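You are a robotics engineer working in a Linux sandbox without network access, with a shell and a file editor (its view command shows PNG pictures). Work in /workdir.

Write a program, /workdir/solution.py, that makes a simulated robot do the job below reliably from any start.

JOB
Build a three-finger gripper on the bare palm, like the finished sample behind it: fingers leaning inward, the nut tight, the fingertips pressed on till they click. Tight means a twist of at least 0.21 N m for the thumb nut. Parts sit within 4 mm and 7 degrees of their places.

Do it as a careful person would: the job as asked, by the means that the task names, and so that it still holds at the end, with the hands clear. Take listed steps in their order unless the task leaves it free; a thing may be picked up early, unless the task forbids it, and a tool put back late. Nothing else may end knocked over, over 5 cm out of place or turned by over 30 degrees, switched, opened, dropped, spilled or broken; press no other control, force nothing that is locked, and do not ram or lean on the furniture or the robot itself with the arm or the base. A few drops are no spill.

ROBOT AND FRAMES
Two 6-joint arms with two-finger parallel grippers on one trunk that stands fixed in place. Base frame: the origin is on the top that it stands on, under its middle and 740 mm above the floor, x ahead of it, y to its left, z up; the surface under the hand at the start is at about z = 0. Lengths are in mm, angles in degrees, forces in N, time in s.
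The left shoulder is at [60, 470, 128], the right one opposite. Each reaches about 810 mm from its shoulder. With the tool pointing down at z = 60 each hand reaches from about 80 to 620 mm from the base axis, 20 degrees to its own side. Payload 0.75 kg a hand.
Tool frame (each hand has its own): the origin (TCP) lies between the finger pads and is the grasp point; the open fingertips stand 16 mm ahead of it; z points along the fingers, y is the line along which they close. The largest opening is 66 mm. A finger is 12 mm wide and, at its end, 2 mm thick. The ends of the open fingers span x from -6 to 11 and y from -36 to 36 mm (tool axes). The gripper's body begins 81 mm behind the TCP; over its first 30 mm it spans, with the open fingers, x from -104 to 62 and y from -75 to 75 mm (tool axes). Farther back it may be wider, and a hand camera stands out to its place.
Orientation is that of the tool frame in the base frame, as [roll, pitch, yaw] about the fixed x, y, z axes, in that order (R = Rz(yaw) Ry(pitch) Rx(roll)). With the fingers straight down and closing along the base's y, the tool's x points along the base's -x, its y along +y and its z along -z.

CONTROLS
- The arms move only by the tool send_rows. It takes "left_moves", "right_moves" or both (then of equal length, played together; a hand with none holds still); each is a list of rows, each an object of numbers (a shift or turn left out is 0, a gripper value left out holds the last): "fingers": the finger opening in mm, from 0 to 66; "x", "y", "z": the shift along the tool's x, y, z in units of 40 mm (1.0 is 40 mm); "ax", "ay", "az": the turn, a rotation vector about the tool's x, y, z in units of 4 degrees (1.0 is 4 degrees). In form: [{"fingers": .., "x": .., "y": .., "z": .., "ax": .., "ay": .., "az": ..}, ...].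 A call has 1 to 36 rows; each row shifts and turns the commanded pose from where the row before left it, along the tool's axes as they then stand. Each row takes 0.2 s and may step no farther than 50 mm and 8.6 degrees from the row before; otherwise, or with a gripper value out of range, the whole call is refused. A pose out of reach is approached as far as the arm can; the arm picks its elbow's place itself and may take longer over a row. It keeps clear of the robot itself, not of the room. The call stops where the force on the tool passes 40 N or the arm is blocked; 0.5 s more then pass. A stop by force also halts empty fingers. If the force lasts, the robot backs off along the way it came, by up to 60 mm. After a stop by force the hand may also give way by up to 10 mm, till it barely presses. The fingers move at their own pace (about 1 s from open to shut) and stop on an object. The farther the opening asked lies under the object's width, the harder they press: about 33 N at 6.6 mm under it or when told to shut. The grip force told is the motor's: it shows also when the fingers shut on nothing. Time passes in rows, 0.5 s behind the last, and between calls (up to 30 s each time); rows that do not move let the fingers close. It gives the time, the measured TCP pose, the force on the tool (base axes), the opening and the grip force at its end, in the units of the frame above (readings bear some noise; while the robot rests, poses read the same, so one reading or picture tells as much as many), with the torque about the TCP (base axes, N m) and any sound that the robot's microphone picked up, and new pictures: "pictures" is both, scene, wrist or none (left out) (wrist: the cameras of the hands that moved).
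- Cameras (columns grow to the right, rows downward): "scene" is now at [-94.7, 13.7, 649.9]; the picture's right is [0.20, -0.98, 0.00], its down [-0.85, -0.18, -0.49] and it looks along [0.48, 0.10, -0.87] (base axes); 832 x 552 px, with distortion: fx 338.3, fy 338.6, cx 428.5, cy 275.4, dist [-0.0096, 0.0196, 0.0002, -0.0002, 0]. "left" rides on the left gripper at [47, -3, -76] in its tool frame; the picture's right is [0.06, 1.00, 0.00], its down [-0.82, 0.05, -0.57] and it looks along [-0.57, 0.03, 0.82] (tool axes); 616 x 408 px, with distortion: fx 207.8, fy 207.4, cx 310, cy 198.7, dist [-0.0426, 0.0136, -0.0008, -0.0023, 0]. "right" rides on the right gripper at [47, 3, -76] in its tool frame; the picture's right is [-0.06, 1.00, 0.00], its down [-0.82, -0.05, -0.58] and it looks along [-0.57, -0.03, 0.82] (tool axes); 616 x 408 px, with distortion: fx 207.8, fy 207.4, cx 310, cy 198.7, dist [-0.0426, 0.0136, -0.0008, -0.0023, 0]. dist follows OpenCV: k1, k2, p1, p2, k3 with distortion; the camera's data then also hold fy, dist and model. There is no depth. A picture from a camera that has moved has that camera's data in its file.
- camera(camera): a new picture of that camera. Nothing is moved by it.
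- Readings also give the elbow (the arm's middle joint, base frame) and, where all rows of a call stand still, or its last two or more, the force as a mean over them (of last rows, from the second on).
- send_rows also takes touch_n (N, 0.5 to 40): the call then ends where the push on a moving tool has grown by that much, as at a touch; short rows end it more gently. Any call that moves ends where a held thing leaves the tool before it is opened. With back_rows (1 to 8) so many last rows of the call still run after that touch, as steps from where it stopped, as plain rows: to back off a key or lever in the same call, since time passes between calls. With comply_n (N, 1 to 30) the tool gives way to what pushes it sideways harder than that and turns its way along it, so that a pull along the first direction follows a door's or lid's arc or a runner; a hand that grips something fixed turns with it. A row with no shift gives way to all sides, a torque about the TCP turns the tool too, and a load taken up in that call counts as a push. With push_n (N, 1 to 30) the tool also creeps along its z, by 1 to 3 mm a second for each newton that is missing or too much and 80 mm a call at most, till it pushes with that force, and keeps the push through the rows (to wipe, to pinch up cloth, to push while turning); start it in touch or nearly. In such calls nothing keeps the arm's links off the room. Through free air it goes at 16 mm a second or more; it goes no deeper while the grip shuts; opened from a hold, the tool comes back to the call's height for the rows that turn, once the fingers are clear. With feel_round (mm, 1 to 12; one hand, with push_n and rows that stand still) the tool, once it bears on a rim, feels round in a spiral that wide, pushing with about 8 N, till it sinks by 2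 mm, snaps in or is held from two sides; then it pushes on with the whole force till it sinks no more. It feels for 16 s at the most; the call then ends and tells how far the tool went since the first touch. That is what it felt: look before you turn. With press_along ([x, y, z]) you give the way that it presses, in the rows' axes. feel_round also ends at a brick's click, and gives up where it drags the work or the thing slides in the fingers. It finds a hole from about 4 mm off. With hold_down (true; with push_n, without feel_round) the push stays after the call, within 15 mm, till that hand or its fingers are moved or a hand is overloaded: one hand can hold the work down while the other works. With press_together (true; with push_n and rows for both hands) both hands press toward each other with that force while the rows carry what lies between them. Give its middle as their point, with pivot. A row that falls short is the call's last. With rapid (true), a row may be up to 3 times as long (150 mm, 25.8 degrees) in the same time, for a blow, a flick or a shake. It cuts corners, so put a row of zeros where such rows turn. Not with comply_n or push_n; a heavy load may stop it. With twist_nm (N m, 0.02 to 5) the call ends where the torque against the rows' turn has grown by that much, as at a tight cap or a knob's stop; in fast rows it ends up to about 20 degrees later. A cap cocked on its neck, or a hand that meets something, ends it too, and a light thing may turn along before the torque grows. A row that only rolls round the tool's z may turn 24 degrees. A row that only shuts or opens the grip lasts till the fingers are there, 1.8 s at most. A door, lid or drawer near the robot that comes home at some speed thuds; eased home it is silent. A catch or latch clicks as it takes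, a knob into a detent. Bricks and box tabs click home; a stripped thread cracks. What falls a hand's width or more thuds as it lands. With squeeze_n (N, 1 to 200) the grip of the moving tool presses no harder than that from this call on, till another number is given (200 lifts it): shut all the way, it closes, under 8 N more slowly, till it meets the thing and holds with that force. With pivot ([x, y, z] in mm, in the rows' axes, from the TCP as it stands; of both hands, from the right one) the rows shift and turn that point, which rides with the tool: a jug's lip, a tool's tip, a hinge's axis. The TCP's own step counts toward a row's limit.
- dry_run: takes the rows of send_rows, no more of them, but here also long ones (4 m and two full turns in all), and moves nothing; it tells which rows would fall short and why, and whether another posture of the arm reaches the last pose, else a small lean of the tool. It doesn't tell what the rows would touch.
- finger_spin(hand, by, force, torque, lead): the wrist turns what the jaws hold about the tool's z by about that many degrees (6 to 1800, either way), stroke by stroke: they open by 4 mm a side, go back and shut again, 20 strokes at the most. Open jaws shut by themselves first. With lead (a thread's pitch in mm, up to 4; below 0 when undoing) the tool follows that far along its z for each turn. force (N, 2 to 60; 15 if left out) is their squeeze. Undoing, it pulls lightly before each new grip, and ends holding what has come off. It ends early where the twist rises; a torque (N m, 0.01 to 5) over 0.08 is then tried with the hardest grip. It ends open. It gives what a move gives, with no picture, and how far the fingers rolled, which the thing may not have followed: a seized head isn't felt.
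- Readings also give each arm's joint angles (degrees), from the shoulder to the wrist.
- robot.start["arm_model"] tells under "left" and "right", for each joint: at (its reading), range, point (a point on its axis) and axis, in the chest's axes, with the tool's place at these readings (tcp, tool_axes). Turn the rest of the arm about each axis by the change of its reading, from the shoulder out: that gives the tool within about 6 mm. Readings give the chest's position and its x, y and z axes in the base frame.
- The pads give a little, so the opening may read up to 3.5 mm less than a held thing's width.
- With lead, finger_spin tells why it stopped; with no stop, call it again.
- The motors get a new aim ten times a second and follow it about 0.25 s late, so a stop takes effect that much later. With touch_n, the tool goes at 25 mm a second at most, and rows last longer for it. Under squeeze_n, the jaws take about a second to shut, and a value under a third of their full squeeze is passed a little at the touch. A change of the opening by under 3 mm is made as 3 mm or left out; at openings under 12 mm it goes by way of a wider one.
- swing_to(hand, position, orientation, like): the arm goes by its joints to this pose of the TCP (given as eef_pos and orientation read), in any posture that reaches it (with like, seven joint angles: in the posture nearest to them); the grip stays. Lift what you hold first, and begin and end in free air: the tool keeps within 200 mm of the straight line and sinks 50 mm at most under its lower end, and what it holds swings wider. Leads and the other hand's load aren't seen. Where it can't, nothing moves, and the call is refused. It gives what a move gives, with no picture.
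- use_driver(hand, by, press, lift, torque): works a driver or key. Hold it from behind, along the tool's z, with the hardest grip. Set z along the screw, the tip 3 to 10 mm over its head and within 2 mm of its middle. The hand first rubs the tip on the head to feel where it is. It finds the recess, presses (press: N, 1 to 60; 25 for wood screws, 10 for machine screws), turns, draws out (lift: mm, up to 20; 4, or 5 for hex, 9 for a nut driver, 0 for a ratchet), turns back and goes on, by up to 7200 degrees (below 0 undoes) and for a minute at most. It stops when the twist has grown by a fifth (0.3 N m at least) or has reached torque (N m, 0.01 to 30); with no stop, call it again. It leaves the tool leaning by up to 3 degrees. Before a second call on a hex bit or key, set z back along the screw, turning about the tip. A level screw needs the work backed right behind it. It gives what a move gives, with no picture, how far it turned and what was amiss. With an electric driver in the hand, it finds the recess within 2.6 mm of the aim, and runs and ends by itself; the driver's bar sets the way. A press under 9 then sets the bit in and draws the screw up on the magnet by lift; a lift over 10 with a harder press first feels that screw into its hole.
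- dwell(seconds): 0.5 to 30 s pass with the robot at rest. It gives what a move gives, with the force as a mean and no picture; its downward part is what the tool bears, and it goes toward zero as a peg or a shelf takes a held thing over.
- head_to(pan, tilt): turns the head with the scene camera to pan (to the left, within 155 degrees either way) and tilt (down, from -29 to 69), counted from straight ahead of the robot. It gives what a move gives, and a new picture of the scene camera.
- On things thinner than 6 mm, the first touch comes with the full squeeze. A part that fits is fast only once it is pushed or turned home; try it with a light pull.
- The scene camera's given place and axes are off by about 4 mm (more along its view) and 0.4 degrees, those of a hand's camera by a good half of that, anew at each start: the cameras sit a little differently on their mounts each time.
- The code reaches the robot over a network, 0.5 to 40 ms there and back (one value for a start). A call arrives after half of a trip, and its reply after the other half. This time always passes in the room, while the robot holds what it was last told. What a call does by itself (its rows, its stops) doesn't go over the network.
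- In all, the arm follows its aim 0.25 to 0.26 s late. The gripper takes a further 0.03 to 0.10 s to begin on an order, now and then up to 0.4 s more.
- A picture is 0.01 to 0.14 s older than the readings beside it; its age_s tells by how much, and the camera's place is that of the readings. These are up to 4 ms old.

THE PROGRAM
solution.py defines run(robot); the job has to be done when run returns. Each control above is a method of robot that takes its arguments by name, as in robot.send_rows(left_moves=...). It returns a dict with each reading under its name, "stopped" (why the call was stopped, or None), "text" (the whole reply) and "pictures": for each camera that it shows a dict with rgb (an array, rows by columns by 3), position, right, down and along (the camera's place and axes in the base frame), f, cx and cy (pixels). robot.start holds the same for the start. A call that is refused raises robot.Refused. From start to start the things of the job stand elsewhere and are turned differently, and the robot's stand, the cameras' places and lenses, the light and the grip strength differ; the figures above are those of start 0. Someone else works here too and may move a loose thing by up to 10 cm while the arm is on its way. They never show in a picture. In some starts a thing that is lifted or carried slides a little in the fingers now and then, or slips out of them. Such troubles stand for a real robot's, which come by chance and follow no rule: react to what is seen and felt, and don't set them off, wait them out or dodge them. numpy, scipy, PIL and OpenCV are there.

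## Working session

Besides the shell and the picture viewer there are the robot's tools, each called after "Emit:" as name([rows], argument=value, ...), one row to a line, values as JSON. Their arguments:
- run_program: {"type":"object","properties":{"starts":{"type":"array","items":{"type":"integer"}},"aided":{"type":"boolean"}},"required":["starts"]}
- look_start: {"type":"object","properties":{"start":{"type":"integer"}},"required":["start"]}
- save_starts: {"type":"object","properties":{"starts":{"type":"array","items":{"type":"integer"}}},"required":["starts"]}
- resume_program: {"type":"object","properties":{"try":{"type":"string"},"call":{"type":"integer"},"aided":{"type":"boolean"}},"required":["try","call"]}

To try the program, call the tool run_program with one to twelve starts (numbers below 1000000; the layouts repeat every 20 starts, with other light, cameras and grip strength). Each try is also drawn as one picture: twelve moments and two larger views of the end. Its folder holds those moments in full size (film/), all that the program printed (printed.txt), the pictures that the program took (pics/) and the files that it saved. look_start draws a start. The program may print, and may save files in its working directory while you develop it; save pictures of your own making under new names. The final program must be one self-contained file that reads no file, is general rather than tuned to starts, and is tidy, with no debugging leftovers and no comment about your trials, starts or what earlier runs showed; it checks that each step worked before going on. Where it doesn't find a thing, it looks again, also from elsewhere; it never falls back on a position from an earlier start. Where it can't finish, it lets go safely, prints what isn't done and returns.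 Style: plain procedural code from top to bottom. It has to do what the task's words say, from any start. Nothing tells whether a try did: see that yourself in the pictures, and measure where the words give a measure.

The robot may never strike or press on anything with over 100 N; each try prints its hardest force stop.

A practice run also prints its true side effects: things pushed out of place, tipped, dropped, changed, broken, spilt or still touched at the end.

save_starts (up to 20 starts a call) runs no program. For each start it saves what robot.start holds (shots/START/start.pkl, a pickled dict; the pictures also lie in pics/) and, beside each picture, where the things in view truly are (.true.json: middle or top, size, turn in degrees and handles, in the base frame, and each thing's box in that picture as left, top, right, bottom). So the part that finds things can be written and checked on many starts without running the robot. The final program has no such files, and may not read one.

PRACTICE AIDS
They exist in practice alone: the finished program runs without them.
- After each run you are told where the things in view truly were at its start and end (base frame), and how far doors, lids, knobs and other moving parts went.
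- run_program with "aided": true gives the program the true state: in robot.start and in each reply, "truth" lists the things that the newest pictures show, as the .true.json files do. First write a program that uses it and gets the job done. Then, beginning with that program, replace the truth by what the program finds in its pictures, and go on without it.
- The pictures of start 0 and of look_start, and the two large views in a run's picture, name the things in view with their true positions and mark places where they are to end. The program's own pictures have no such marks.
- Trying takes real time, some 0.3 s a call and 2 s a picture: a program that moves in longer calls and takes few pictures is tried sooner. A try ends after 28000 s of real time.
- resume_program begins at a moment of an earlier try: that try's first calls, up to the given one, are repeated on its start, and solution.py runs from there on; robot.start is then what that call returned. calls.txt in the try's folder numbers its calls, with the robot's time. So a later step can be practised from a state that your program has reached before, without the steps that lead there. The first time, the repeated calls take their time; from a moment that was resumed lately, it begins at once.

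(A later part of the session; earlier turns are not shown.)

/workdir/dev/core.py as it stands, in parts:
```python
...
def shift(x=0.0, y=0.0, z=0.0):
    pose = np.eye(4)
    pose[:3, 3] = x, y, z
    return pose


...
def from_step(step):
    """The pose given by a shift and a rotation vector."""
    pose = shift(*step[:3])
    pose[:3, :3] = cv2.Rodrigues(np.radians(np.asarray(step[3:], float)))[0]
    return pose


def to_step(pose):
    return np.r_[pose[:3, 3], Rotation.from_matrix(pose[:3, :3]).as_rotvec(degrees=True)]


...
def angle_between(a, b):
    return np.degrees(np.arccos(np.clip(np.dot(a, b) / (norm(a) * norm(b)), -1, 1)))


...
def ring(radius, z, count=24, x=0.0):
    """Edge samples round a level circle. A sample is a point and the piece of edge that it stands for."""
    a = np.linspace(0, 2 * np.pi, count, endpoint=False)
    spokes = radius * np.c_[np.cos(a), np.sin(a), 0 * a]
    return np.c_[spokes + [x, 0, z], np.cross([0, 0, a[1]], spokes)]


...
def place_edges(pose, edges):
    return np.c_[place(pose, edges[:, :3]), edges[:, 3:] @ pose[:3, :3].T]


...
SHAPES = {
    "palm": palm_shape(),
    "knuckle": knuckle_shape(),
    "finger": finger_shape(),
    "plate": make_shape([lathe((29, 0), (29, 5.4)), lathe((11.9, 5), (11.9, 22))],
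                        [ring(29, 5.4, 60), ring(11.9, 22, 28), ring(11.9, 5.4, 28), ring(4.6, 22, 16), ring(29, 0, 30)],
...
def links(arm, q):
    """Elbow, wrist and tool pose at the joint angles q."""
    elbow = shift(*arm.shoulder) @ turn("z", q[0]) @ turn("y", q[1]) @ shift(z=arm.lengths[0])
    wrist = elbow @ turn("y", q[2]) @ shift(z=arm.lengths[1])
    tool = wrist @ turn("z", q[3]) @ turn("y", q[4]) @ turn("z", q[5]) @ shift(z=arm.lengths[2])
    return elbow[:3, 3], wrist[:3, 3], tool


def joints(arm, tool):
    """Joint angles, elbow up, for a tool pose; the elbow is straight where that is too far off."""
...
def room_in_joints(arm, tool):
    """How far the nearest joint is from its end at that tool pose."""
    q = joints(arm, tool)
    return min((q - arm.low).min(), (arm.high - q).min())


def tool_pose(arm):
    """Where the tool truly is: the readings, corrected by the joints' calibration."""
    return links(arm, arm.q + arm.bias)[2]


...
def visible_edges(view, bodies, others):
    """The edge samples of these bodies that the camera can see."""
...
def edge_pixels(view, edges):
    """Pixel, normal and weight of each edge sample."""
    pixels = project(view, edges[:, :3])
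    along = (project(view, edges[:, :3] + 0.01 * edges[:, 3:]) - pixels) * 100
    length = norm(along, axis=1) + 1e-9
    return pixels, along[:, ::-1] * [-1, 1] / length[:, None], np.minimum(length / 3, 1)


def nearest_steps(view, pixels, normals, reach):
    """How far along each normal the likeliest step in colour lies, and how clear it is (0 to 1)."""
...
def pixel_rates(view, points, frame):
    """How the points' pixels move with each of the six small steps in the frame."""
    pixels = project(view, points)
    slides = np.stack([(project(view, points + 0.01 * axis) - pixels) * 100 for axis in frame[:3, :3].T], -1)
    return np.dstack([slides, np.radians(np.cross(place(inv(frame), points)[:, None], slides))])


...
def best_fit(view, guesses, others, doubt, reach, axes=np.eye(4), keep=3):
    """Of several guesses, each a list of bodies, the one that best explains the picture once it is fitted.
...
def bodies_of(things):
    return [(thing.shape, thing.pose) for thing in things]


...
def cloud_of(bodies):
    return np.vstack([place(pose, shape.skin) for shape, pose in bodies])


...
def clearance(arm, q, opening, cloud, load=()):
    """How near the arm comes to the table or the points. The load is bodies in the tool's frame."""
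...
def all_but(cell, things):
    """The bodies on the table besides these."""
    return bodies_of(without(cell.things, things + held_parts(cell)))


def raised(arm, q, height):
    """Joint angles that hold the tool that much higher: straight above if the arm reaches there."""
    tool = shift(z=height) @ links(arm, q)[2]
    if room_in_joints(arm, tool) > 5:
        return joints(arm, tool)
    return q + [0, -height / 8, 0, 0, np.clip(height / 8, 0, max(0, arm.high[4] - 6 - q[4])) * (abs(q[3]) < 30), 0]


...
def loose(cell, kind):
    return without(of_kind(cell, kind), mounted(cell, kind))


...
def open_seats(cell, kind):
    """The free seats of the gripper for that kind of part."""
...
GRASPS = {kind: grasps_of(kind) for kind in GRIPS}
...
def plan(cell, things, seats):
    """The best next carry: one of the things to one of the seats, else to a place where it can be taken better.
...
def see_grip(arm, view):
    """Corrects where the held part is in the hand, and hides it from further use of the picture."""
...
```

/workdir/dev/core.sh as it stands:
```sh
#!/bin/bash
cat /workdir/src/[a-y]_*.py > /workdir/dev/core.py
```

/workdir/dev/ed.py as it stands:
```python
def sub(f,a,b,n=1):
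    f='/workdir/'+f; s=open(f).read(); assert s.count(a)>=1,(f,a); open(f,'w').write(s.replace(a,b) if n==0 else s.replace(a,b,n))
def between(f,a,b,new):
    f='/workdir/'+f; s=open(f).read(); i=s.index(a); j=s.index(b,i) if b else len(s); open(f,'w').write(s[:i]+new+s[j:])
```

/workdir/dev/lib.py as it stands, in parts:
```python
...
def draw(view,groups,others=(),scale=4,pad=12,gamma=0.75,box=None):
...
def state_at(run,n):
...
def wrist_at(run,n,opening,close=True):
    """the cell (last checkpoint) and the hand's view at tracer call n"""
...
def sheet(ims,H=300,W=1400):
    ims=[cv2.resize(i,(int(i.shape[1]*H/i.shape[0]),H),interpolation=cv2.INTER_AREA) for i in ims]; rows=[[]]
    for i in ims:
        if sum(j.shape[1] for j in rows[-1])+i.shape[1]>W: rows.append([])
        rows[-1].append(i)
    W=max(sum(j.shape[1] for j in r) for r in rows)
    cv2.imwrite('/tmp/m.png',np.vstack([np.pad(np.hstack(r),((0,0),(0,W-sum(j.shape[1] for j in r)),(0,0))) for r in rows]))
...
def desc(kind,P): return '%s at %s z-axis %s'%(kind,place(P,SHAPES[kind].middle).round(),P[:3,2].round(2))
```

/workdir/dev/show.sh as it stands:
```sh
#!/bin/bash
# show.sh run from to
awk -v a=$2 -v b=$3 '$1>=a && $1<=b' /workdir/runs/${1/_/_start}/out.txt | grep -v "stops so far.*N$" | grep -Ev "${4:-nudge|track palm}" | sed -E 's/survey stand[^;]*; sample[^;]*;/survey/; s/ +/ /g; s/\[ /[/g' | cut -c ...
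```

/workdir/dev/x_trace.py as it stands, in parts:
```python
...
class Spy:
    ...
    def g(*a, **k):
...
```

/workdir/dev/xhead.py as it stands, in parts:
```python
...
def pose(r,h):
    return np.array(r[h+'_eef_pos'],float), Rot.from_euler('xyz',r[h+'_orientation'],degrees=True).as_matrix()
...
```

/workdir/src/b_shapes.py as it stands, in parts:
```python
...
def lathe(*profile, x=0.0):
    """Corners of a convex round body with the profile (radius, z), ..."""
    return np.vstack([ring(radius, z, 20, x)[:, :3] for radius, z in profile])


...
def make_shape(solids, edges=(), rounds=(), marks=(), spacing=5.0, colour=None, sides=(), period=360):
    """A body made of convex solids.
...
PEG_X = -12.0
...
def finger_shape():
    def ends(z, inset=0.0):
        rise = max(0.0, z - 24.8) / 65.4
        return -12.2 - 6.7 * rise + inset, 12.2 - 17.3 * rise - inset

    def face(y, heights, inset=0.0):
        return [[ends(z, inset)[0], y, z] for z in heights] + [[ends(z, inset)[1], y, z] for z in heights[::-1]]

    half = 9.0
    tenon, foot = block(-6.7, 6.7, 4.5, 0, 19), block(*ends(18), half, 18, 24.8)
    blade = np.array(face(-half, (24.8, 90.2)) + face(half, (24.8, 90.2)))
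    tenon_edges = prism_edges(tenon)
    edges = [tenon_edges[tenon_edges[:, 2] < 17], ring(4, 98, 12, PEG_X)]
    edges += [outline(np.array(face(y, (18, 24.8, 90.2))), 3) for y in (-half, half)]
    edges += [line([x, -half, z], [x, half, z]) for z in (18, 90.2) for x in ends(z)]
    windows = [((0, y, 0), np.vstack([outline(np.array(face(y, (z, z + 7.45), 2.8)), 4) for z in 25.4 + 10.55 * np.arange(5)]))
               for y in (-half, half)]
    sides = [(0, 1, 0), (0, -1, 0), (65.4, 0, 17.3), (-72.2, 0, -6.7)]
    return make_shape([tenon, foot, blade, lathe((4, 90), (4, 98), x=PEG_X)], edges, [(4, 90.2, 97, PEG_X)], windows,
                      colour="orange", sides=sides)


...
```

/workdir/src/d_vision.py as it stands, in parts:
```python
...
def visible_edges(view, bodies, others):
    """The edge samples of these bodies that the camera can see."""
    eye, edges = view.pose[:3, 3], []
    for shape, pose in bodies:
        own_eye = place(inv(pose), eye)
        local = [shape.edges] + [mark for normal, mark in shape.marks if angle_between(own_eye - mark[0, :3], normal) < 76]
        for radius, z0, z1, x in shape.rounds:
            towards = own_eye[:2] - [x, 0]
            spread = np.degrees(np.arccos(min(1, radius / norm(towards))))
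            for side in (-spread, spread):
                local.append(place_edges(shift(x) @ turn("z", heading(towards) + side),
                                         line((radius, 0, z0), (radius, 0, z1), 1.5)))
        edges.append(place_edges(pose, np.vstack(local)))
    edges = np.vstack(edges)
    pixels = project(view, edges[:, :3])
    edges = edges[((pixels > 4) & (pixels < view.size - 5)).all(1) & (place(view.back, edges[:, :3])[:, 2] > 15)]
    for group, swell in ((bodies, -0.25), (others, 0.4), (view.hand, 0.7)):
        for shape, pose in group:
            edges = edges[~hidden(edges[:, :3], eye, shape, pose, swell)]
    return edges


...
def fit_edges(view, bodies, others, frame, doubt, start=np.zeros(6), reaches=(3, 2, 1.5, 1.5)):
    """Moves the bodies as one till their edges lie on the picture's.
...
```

View /tmp/m.png

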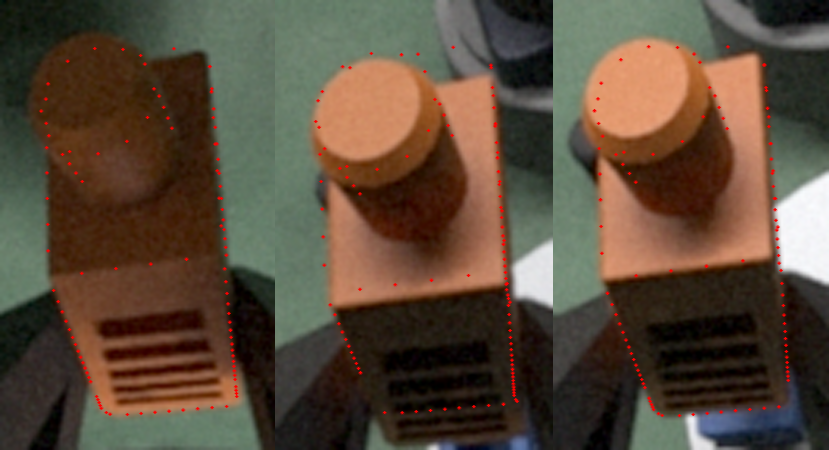

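```bash
cd /workdir/dev; export OMP_NUM_THREADS=1 OPENBLAS_NUM_THREADS=1; cat > /tmp/t.py <<'E'
import sys; sys.path.insert(0,'/workdir/dev')
from lib import *
R='024_166'; ims=[]; S=SHAPES['finger']
gr=[g for g in GRASPS['finger'] if g.pitch==45 and g.width==20 and g.cost==1][0]
for n,st in ((453,[2.84,-0.1,-1.11,-0.37,-0.27,-0.69]),(460,[3.59,0.1,-1.78,0.06,0.16,-0.88])):
    _,arm,v=wrist_at(R,n,21.1); tool=tool_pose(arm); pose=tool@from_step(st)@inv(gr.pose); res=[]
    for r in np.arange(3.2,5.1,0.2):
      for z in np.arange(95,100.1,0.5):
        for x in (-12.5,-12,-11.5):
          e=place_edges(pose,ring(r,z,40,x)); px,nr,w=edge_pixels(v,e); o,c=nearest_steps(v,px,nr,1.5); res.append(((c*(abs(o)<0.7)).mean(),r,z,x))
    res.sort(reverse=True); print(n,np.array(res[:8]).round(2).tolist())
    res=[]
    for r in np.arange(3.2,5.1,0.2):
      for z in np.arange(89,92.1,0.5):
          e=place_edges(pose,ring(r,z,40,-12)); px,nr,w=edge_pixels(v,e); o,c=nearest_steps(v,px,nr,1.5); res.append(((c*(abs(o)<0.7)).mean(),r,z))
    res.sort(reverse=True); print(n,np.array(res[:3]).round(2).tolist())
E
python3 /tmp/t.py; cd ..; H=500 python3 dev/pic.py 024_166:440:180,60,460,200; 
```

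```text
453 [[0.48, 4.6, 99.0, -12.0], [0.44, 3.6, 100.0, -12.0], [0.43, 3.4, 100.0, -11.5], [0.4, 3.6, 100.0, -11.5], [0.39, 4.4, 99.0, -11.5], [0.36, 4.0, 99.5, -11.5], [0.36, 4.0, 99.5, -12.0], [0.36, 4.6, 98.5, -12.0]]
453 [[0.29, 4.6, 90.5], [0.29, 3.6, 91.0], [0.29, 4.4, 91.5]]
460 [[0.95, 3.4, 99.5, -11.5], [0.77, 4.4, 98.0, -11.5], [0.62, 4.6, 98.0, -11.5], [0.53, 3.8, 99.0, -11.5], [0.45, 4.0, 97.0, -11.5], [0.45, 3.6, 99.5, -11.5], [0.44, 4.4, 98.5, -11.5], [0.44, 4.2, 97.5, -11.5]]
460 [[0.4, 4.8, 90.0], [0.39, 4.0, 89.5], [0.36, 4.6, 89.5]]
024_166:440:180,60,460,200 486_right.png 440
```

View /tmp/m.png

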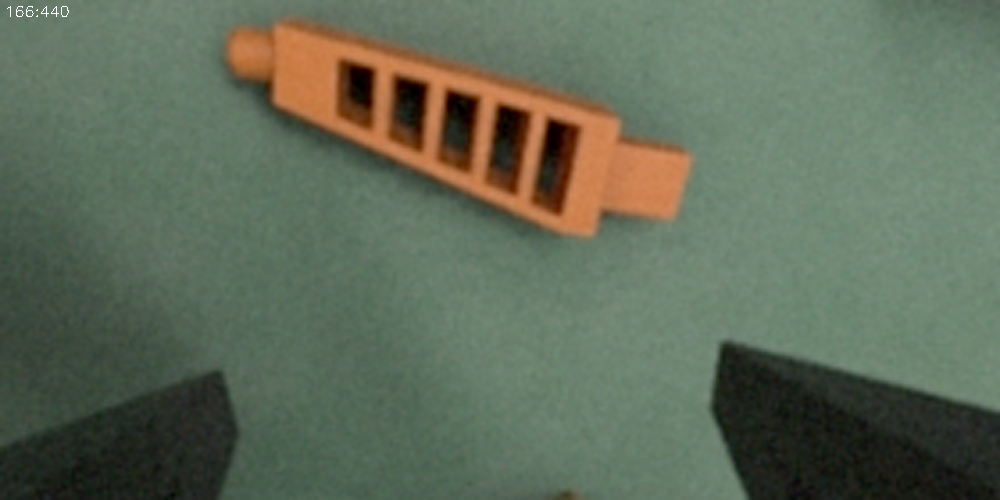

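```bash
cd /workdir; export OMP_NUM_THREADS=1 OPENBLAS_NUM_THREADS=1; cat > /tmp/e.py <<'E'
from ed import *
sub('src/b_shapes.py','ring(4, 98, 12, PEG_X)]','ring(3.3, 98, 12, PEG_X), ring(4.3, 96.7, 12, PEG_X)]')
sub('src/b_shapes.py','''    return make_shape([tenon, foot, blade, lathe((4, 90), (4, 98), x=PEG_X)], edges, [(4, 90.2, 97, PEG_X)], windows,
                      colour="orange", sides=sides)''','''    peg = lathe((4.3, 90), (4.3, 96.7), (3.3, 98), x=PEG_X)
    return make_shape([tenon, foot, blade, peg], edges, [(4.3, 90.2, 96.7, PEG_X)], windows, colour="orange", sides=sides)''')
sub('src/d_vision.py','''        local = [shape.edges] + [mark for normal, mark in shape.marks if angle_between(own_eye - mark[0, :3], normal) < 76]
''','''        local = [shape.edges] + [mark[(own_eye - mark[:, :3]) @ normal > 0.24 * norm(own_eye - mark[:, :3], axis=1)]
                                 for normal, mark in shape.marks]
''')
E
PYTHONPATH=dev python3 /tmp/e.py; cd dev; ./core.sh; cat > /tmp/t.py <<'E'
import sys; sys.path.insert(0,'/workdir/dev')
from lib import *
R='024_166'; ims=[]; S=SHAPES['finger']
gr=[g for g in GRASPS['finger'] if g.pitch==45 and g.width==20 and g.cost==1][0]
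cell=state_at(R,443); th=[t for t in cell.things if t.kind=='finger' and not t.on][0]
for st in ([0,0,0,0,0,0],[-0.17,0.33,2.64,0,0,0],[-3,0,5,0,0,0],[5,0,-5,0,3,0]):
  grip=from_step(st)@inv(gr.pose)
  for n in (453,455,460):
    _,arm,v=wrist_at(R,n,21.1); arm.held=th; arm.grip=grip; t0=time.time()
    see_grip(arm,v)
    grip=arm.grip; v.hand.pop(); f=fit_edges(v,bodies_of([th]),[],th.pose,[1e-3]*6,reaches=(1.5,)); print(n,to_step(grip@gr.pose),'%.2f'%f.share); ims.append(draw(v,[bodies_of([th])],scale=300))
sheet(ims)
E
python3 /tmp/t.py
```

```text
453 [ 4.25 -0.03 -2.26 -0.11 -0.78 -1.15] 0.64
455 [ 4.27 -0.1  -2.22 -0.61 -0.54 -1.18] 0.63
460 [ 4.54 -0.16 -2.7  -0.79 -0.18 -1.02] 0.65
453 [ 3.89 -0.14 -1.07 -0.09  1.21 -0.85] 0.62
455 [ 4.93 -0.21 -2.94 -0.61  0.92 -1.07] 0.58
460 [ 5.4   0.05 -3.74  0.14  1.38 -1.69] 0.62
453 [ 3.18  0.04 -1.66  0.04 -0.14 -1.14] 0.65
455 [ 4.03 -0.09 -1.85 -0.51 -0.58 -1.2 ] 0.60
460 [ 4.48 -0.16 -2.6  -0.78 -0.24 -1.01] 0.67
453 [ 4.17 -0.07 -2.12 -0.15 -0.88 -1.04] 0.62
455 [ 4.18 -0.11 -2.08 -0.6  -0.54 -1.13] 0.63
460 [ 4.53 -0.17 -2.69 -0.81 -0.18 -1.  ] 0.65
```

View /tmp/m.png

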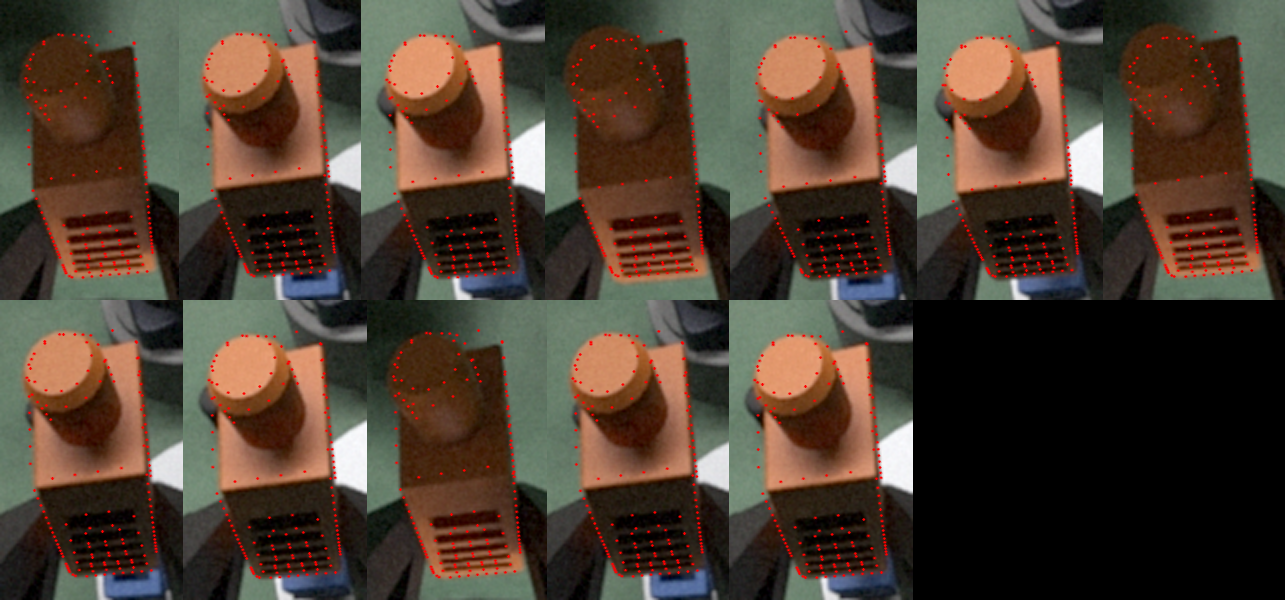

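```bash
cd /workdir/dev; export OMP_NUM_THREADS=1 OPENBLAS_NUM_THREADS=1; cat > /tmp/t.py <<'E'
import sys; sys.path.insert(0,'/workdir/dev')
from lib import *
R='024_166'; ims=[]; S=SHAPES['finger']
for n in (419,440,478,492,518):
    cell,arm,v=wrist_at(R,n,66); th=[t for t in cell.things if t.kind=='finger' and not t.on][0]
    f=best_fit(v,[[(S,th.pose)]],[],(6,6,5,4,4,8),10); f=best_fit(v,[[(S,f.pose)]],[],(3,3,3,2,2,2),2)
    e=visible_edges(v,[(S,f.pose)],[]); L=place_edges(inv(f.pose),e); px,nr,w=edge_pixels(v,e); o,c=nearest_steps(v,px,nr,2.5)
    rz=np.einsum('ni,ni->n',nr,pixel_rates(v,e[:,:3],f.pose)[:,:,2])
    out=[]
    for z in (0,18,25.4,32.85,67.6,75.05,90.2,98):
        m=(abs(L[:,2]-z)<0.05)&(abs(L[:,5])<1e-3)&(c>0.5)&(abs(rz)>0.6)
        out.append('%.0f: %+.1f(%d)'%(z,np.median(o[m]/rz[m]),m.sum()) if m.sum() else '-')
    print(n,'%.2f'%f.share,desc('',f.pose),*out); ims.append(draw(v,[[(S,f.pose)]],scale=690))
sheet(ims[:4],H=330)
E
python3 /tmp/t.py
```

```text
Traceback (most recent call last):
  File "/tmp/t.py", line 13, in <module>
    print(n,'%.2f'%f.share,desc('',f.pose),*out); ims.append(draw(v,[[(S,f.pose)]],scale=690))
                           ~~~~^^^^^^^^^^^
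  File "/workdir/dev/lib.py", line 70, in desc
    def desc(kind,P): return '%s at %s z-axis %s'%(kind,place(P,SHAPES[kind].middle).round(),P[:3,2].round(2))
                                                                ~~~~~~^^^^^^
KeyError: ''
```

View /tmp/m.png

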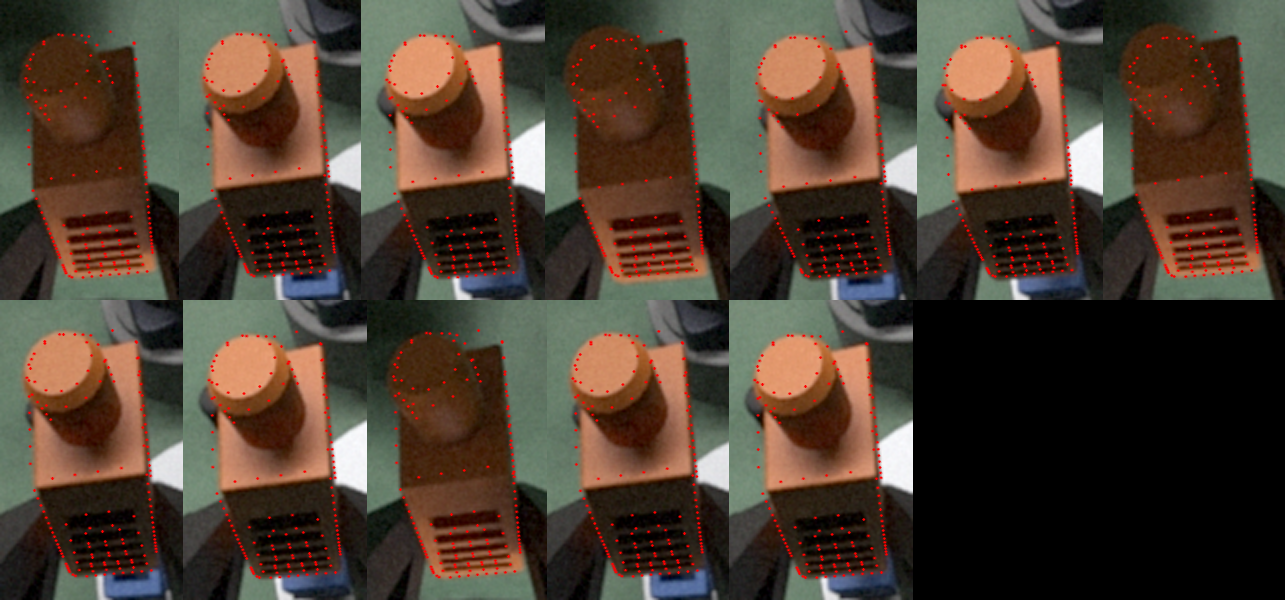

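```bash
cd /workdir/dev; export OMP_NUM_THREADS=1 OPENBLAS_NUM_THREADS=1; sed -i "s/desc('',/desc('finger',/" /tmp/t.py; python3 /tmp/t.py
```

```text
419 0.94 finger at [ 314. -156.   11.] z-axis [ 0.94 -0.35 -0.03] 0: +0.1(5) 18: +0.0(9) 25: +0.0(4) 33: -0.1(4) 68: +0.2(2) 75: +0.2(2) 90: -0.5(4) 98: -0.0(5)
440 0.93 finger at [341. -17.  12.] z-axis [ 0.73 -0.68 -0.02] 0: -0.0(8) 18: +0.3(15) 25: +0.0(4) 33: +0.1(4) 68: -0.0(2) 75: +0.2(2) 90: -1.0(4) 98: -0.0(6)
478 0.85 finger at [ 294. -158.   11.] z-axis [ 0.79  0.54 -0.28] 0: +0.3(8) 18: -0.3(17) 25: +0.1(4) 33: -0.0(4) 68: -0.2(1) 75: +0.3(2) 90: +0.9(6) 98: -0.4(5)
492 0.83 finger at [ 255. -137.   12.] z-axis [ 0.46  0.84 -0.29] 0: +0.2(13) 18: -0.2(23) 25: +0.1(4) 33: +0.2(3) 68: -0.1(2) 75: +0.3(2) 90: -2.2(6) 98: -0.3(5)
518 0.80 finger at [343. -18.  10.] z-axis [ 0.69 -0.68 -0.26] 0: +0.0(16) 18: -0.2(22) 25: +0.1(4) 33: +0.4(4) 68: -0.2(2) 75: +0.1(2) 90: +0.3(7) 98: -0.4(5)
```

```bash
cd /workdir; export OMP_NUM_THREADS=1 OPENBLAS_NUM_THREADS=1; sed -i 's/90\.2/89.2/g; s/lathe((4.3, 90), /lathe((4.3, 89), /' src/b_shapes.py; cd dev; ./core.sh; cat > /tmp/t.py <<'E'
import sys; sys.path.insert(0,'/workdir/dev')
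from lib import *
R='024_166'; ims=[]; S=SHAPES['finger']
gr=[g for g in GRASPS['finger'] if g.pitch==45 and g.width==20 and g.cost==1][0]
cell=state_at(R,443); th=[t for t in cell.things if t.kind=='finger' and not t.on][0]
for st in ([0,0,0,0,0,0],[-0.17,0.33,2.64,0,0,0]):
  grip=from_step(st)@inv(gr.pose)
  for n in (453,455,460):
    _,arm,v=wrist_at(R,n,21.1); arm.held=th; arm.grip=grip; t0=time.time()
    see_grip(arm,v)
    grip=arm.grip; v.hand.pop(); f=fit_edges(v,bodies_of([th]),[],th.pose,[1e-3]*6,reaches=(1.5,)); print(n,to_step(grip@gr.pose),'%.2f'%f.share)
for R,n,side in (('024_167',53,'left'),('024_168',392,'right')):
    cell=state_at(R,n); arm=cell.arms[side]; other=cell.arms['left' if side=='right' else 'right']
    print(R,arm.q,tool_pose(arm)[:3,3],arm.opening,[ (t.kind,round(clearance(arm,arm.q+arm.bias,arm.opening,cloud_of(bodies_of([t]))),1)) for t in cell.things if clearance(arm,arm.q+arm.bias,arm.opening,cloud_of(bodies_of([t])))<39])
E
python3 /tmp/t.py; cd ..; dev/show.sh 024_167 50 62 "nudge|survey"; dev/show.sh 024_168 385 400 "nudge|survey"
```

```text
453 [ 4.71 -0.26 -1.52 -0.44  0.45 -0.76] 0.57
455 [ 5.07 -0.25 -2.94 -0.64  1.15 -0.98] 0.64
460 [ 5.3  -0.04 -3.4  -0.11  1.31 -1.47] 0.65
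453 [ 1.46 -0.13  0.13 -0.38  0.32 -0.3 ] 0.50
455 [ 2.74 -0.37  0.1  -0.01 -0.8  -0.75] 0.60
460 [ 3.2  -0.35 -0.35 -0.05 -0.98 -0.91] 0.60
024_167 [-81.39  32.84  73.75   0.99  74.97  40.63] [125.19  26.13 104.06] 38.2 [('palm', np.float64(29.0)), ('knuckle', np.float64(5.1))]
024_168 [  70.62   53.92   29.51   -7.25   83.74 -153.88] [276.1   74.51 152.71] 32.0 [('nut', np.float64(37.5)), ('finger', np.float64(3.6)), ('finger', np.float64(22.1))]
 50 lower -3.8 at [0.2 -0.12 0.36] rot [-0.04 0.22 0.11] F [0.1 3.5 11.2]
 50 let_go
 53 track palm share 0.91 amt 87 cover 0.90 [-0.1 -0.2 -0.27 0.08 0.06 -0.04]
 53 seatfit knuckle share 0.84 cover 0.84 [-0.22 -0.13 0.24 -0.36 0.61 -0.44] True
 53 SEATED knuckle None
 53 plan knuckle left pitch 0 w 24.0 cost 1.78 from [21.81 99.42 -0.22] to [203.4 67.46 47.44] seat tilt 0>1 1.4s real 93s
 54 TROUBLE in travel : the left arm has no clear way
 54 back_off
 59 plan knuckle left pitch 0 w 24.0 cost 1.78 from [21.81 99.42 -0.22] to [203.4 67.46 47.44] seat tilt 0>1 1.4s real 103s
 62 track knuckle share 0.97 amt 101 cover 0.88 [-0.99 1.78 -0.04 0.22 -0.13 -0.86]
 62 first knuckle share 0.95 [16. 108. 19.] tilt 0
 62 pick
385 lower 12.0 at [0.63 -0.8 16.92] rot [-0.64 0.07 -0.17] F [-2.7 -7. -2.7]
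386 lower 12.4 at [0.81 -0.48 15.47] rot [-0.29 -0.16 0.03] F [-2. -7.6 -0.8]
387 lower 11.0 at [0.7 0.83 15.03] rot [-0.56 -0.28 0.05] F [-2.5 -6.3 1.9]
388 lower 11.1 at [-0.49 0.24 7.83] rot [0.13 -0.73 0. ] F [-2.3 -5.7 -0.9]
389 lower 1.8 at [-0.52 0.51 -2.37] rot [0.95 -1.04 -0.09] F [-2.5 -6.1 -0.8]
389 let_go
392 track palm share 0.76 amt 177 cover 0.70 [-0.67 -0.57 -1.1 -1.19 0.29 1.08]
392 seatfit finger share 0.75 cover 0.71 [0.16 -0.35 -1.06 0.28 -0.85 -0.22] True
392 SEATED finger None
392 plan finger left pitch 0 w 18.0 cost 6.25 from [265.25 8. 66.3 ] to [204.99 66.59 66.34] seat tilt 0>0 1.3s real 514s
392 TROUBLE in travel : the right arm has no clear way
392 back_off
399 plan finger left pitch 0 w 18.0 cost 6.25 from [265.25 8. 66.3 ] to [204.99 66.59 66.34] seat tilt 0>0 1.4s real 526s
```

```bash
cd /workdir/dev; export OMP_NUM_THREADS=1 OPENBLAS_NUM_THREADS=1; cat > /tmp/t.py <<'E'
import sys; sys.path.insert(0,'/workdir/dev')
from lib import *
for R,n,side,op in (('024_167',53,'left',44),('024_168',392,'right',32)):
    cell=state_at(R,n); arm=cell.arms[side]; other=cell.arms['left' if side=='right' else 'right']
    cloud=cloud_of(all_but(cell,[])); start=arm.q+arm.bias; print(R,arm.low,arm.high,room_in_joints(arm,tool_pose(arm)))
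    for up in (30,70):
        b=raised(arm,start,up); print(up,links(arm,b)[2][:3,3]-tool_pose(arm)[:3,3],[(round(norm(t*(b-start)),1),round(clearance(arm,start+t*(b-start),op,cloud),1)) for t in np.linspace(0,1,8)])
E
python3 /tmp/t.py
```

```text
024_167 [-175.    -92.75   12.   -175.     12.   -175.  ] [175.    81.25 166.77 175.   125.98 175.  ] 49.23505075547879
30 [-0. -0. 30.] [(np.float64(0.0), np.float64(8.0)), (np.float64(0.9), np.float64(7.9)), (np.float64(1.9), np.float64(11.9)), (np.float64(2.8), np.float64(16.1)), (np.float64(3.7), np.float64(20.4)), (np.float64(4.7), np.float64(24.7)), (np.float64(5.6), np.float64(29.0)), (np.float64(6.5), np.float64(33.3))]
70 [-0. -0. 70.] [(np.float64(0.0), np.float64(8.0)), (np.float64(2.3), np.float64(13.2)), (np.float64(4.6), np.float64(23.1)), (np.float64(6.8), np.float64(33.1)), (np.float64(9.1), 40.0), (np.float64(11.4), 40.0), (np.float64(13.7), 40.0), (np.float64(16.0), 40.0)]
024_168 [-175.    -92.74   12.   -175.     12.   -175.  ] [175.    81.26 166.73 175.   125.97 175.  ] 17.95031536949119
30 [-0.  0. 30.] [(np.float64(0.0), np.float64(3.6)), (np.float64(1.9), np.float64(3.7)), (np.float64(3.8), np.float64(3.9)), (np.float64(5.8), np.float64(3.9)), (np.float64(7.7), np.float64(4.0)), (np.float64(9.6), np.float64(3.8)), (np.float64(11.5), np.float64(6.7)), (np.float64(13.4), np.float64(8.2))]
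70 [-13.57 -37.36  80.  ] [(np.float64(0.0), np.float64(3.6)), (np.float64(1.8), np.float64(1.6)), (np.float64(3.5), np.float64(4.4)), (np.float64(5.3), np.float64(10.1)), (np.float64(7.1), np.float64(22.5)), (np.float64(8.8), np.float64(34.4)), (np.float64(10.6), np.float64(37.5)), (np.float64(12.4), 40.0)]
```

```bash
cd /workdir/dev; export OMP_NUM_THREADS=1 OPENBLAS_NUM_THREADS=1; cat > /tmp/t.py <<'E'
import sys; sys.path.insert(0,'/workdir/dev')
from lib import *
cell=state_at('024_167',53); arm=cell.arms['left']
for t in cell.things: t.views=[]
c=plan(cell,loose(cell,'knuckle'),open_seats(cell,'knuckle')); goal=c.start@c.grasp.pose@shift(z=-55)
cloud=cloud_of(all_but(cell,[])); start=arm.q+arm.bias; end=joints(arm,goal); print(start,end)
drawn=[np.r_[q[0],-5,95,0,85,q[5]] for q in (start,end)]
for way in ([end],[raised(arm,start,30),raised(arm,end,30),end],[raised(arm,start,40),*drawn,raised(arm,end,40),end]):
    for a,b in zip([start]+way,way): print([round(float(clearance(arm,a+t*(b-a),44,cloud))) for t in np.linspace(0,1,12)])
    print()
E
python3 /tmp/t.py
```

```text
[-81.98  32.02  74.18   0.78  74.26  39.9 ] [-95.56  19.64  95.12   0.    65.26 -39.15]
[8, 3, 2, 2, 7, 5, 4, 3, 3, 3, 3, 6]

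[8, 8, 9, 12, 14, 17, 20, 22, 25, 28, 31, 33]
[33, 33, 32, 29, 21, 16, 14, 10, 8, 7, 5, 6]
[6, 5, 5, 5, 5, 5, 5, 5, 5, 5, 5, 6]

[8, 8, 11, 14, 18, 21, 25, 29, 32, 36, 40, 40]
[40, 40, 40, 40, 40, 40, 40, 40, 40, 40, 40, 40]
[40, 40, 40, 40, 40, 40, 40, 40, 40, 40, 40, 40]
[40, 40, 40, 40, 40, 40, 40, 36, 26, 22, 17, 13]
[13, 10, 6, 5, 5, 5, 5, 5, 5, 5, 5, 6]
```

```bash
cd /workdir && wc -l src/* && cat src/f_paths.py
```

```text
   70 src/a_base.py
  152 src/b_shapes.py
  178 src/c_arm.py
  245 src/d_vision.py
  182 src/e_search.py
   98 src/f_paths.py
  198 src/g_look.py
   28 src/g_seats.py
  173 src/h_grasps.py
  207 src/i_handle.py
  275 src/j_mount.py
  171 src/k_job.py
 1977 total


# ---------------------------------------------------------------- keeping clear

def jaws_at(tool, opening):
    return [(jaw, tool @ shift(y=side * opening / 2)) for side, jaw in JAWS.items()]


def cloud_of(bodies):
    return np.vstack([place(pose, shape.skin) for shape, pose in bodies])


def gap(bodies, cloud):
    """The least distance from these bodies to the points, as far as it is under 40 mm."""
    least = 40.0
    for shape, pose in bodies:
        near = place(inv(pose), cloud[norm(cloud - place(pose, shape.middle), axis=1) < shape.radius + least])
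        for faces in shape.planes if len(near) else ():
            least = min(least, (near @ faces[:, :3].T + faces[:, 3]).max(1).min())
    return least


def lowest(bodies):
    return min(place(pose, shape.corners)[:, 2].min() for shape, pose in bodies)


def clearance(arm, q, opening, cloud, load=()):
    """How near the arm comes to the table or the points. The load is bodies in the tool's frame."""
    elbow, wrist, tool = links(arm, q)
    bodies = [(HAND, tool)] + jaws_at(tool, opening) + moved(load, tool)
    forearm = wrist - elbow
    high = cloud[cloud[:, 2] > min(elbow[2], wrist[2]) - 90]
    along = np.clip((high - elbow) @ forearm / (forearm @ forearm), 0, 1)
    beside = norm(high - elbow - along[:, None] * forearm, axis=1).min(initial=100) - 42
    return min(gap(bodies, cloud), lowest(bodies), beside)


def held_parts(cell):
    return [arm.held for arm in cell.arms.values() if arm.held]


def all_but(cell, things):
    """The bodies on the table besides these."""
    return bodies_of(without(cell.things, things + held_parts(cell)))


def raised(arm, q, height):
    """Joint angles that hold the tool that much higher: straight above if the arm reaches there."""
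    tool = shift(z=height) @ links(arm, q)[2]
    if room_in_joints(arm, tool) > 5:
        return joints(arm, tool)
    return q + [0, -height / 8, 0, 0, np.clip(height / 8, 0, max(0, arm.high[4] - 6 - q[4])) * (abs(q[3]) < 30), 0]


def travel(cell, arm, goal, unseen=()):
    """Takes the tool to the goal by the lowest way that is clear of the known things and of the unseen bodies."""
    other = cell.arms["left" if arm.side == "right" else "right"]
    cloud = cloud_of(all_but(cell, []) + [*unseen, (HAND, tool_pose(other))] + jaws_at(tool_pose(other), other.opening))
    load = [(arm.held.shape, arm.grip)] if arm.held else []
    start, end = arm.q + arm.bias, joints(arm, goal)
    room_at_start, room_at_end = (clearance(arm, q, arm.opening, cloud, load) - 3 for q in (start, end))

    def margin(way):
        """By how much the way falls short of the room that it should have; infinitely where it nearly touches."""
        least = 0.0
        for a, b in zip([start] + way, way):
            for t in np.linspace(0, 1, int(norm((b - a) * [8, 9, 6, 4, 4, 2]) / 18) + 2):
                q = a + t * (b - a)
                room = clearance(arm, q, arm.opening, cloud, load)
                if room < min(room_at_start + norm(q - start) / 2, room_at_end + norm(q - end) / 2, 6):
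                    return -np.inf
                least = min(least, room - min(room_at_start + 1.5 * norm(q - start), room_at_end + 1.5 * norm(q - end), 25))
        return least

    drawn_in = [np.r_[q[0], -5, 95, 0, 85, q[5]] for q in (start, end)]
    ways = [[end]] + [[raised(arm, start, up), raised(arm, end, down), end]
                      for up, down in ((30, 30), (70, 30), (30, 70), (70, 70), (130, 70), (70, 130), (130, 130), (200, 200))]
    ways += [[raised(arm, start, up), *drawn_in, raised(arm, end, up), end] for up in (40, 120)]
    margins = []
    for way in ways:
        margins.append(margin(way))
        if margins[-1] > -2:
            break
    if max(margins) == -np.inf:
        raise Trouble(f"the {arm.side} arm has no clear way")
    move_joints(arm, ways[int(np.argmax(margins))])


def park(cell, arm):
    """Takes the arm out of the scene camera's view of the table and out of the other arm's way."""
    goal = shift(300, arm.shoulder[1], 280) @ DOWN
    if norm(miss_of(arm, goal, np.zeros(3))) > 40:
        travel(cell, arm, goal)


def clear_for(cell, arm):
    for other in without(cell.arms.values(), [arm]):
        park(cell, other)
```

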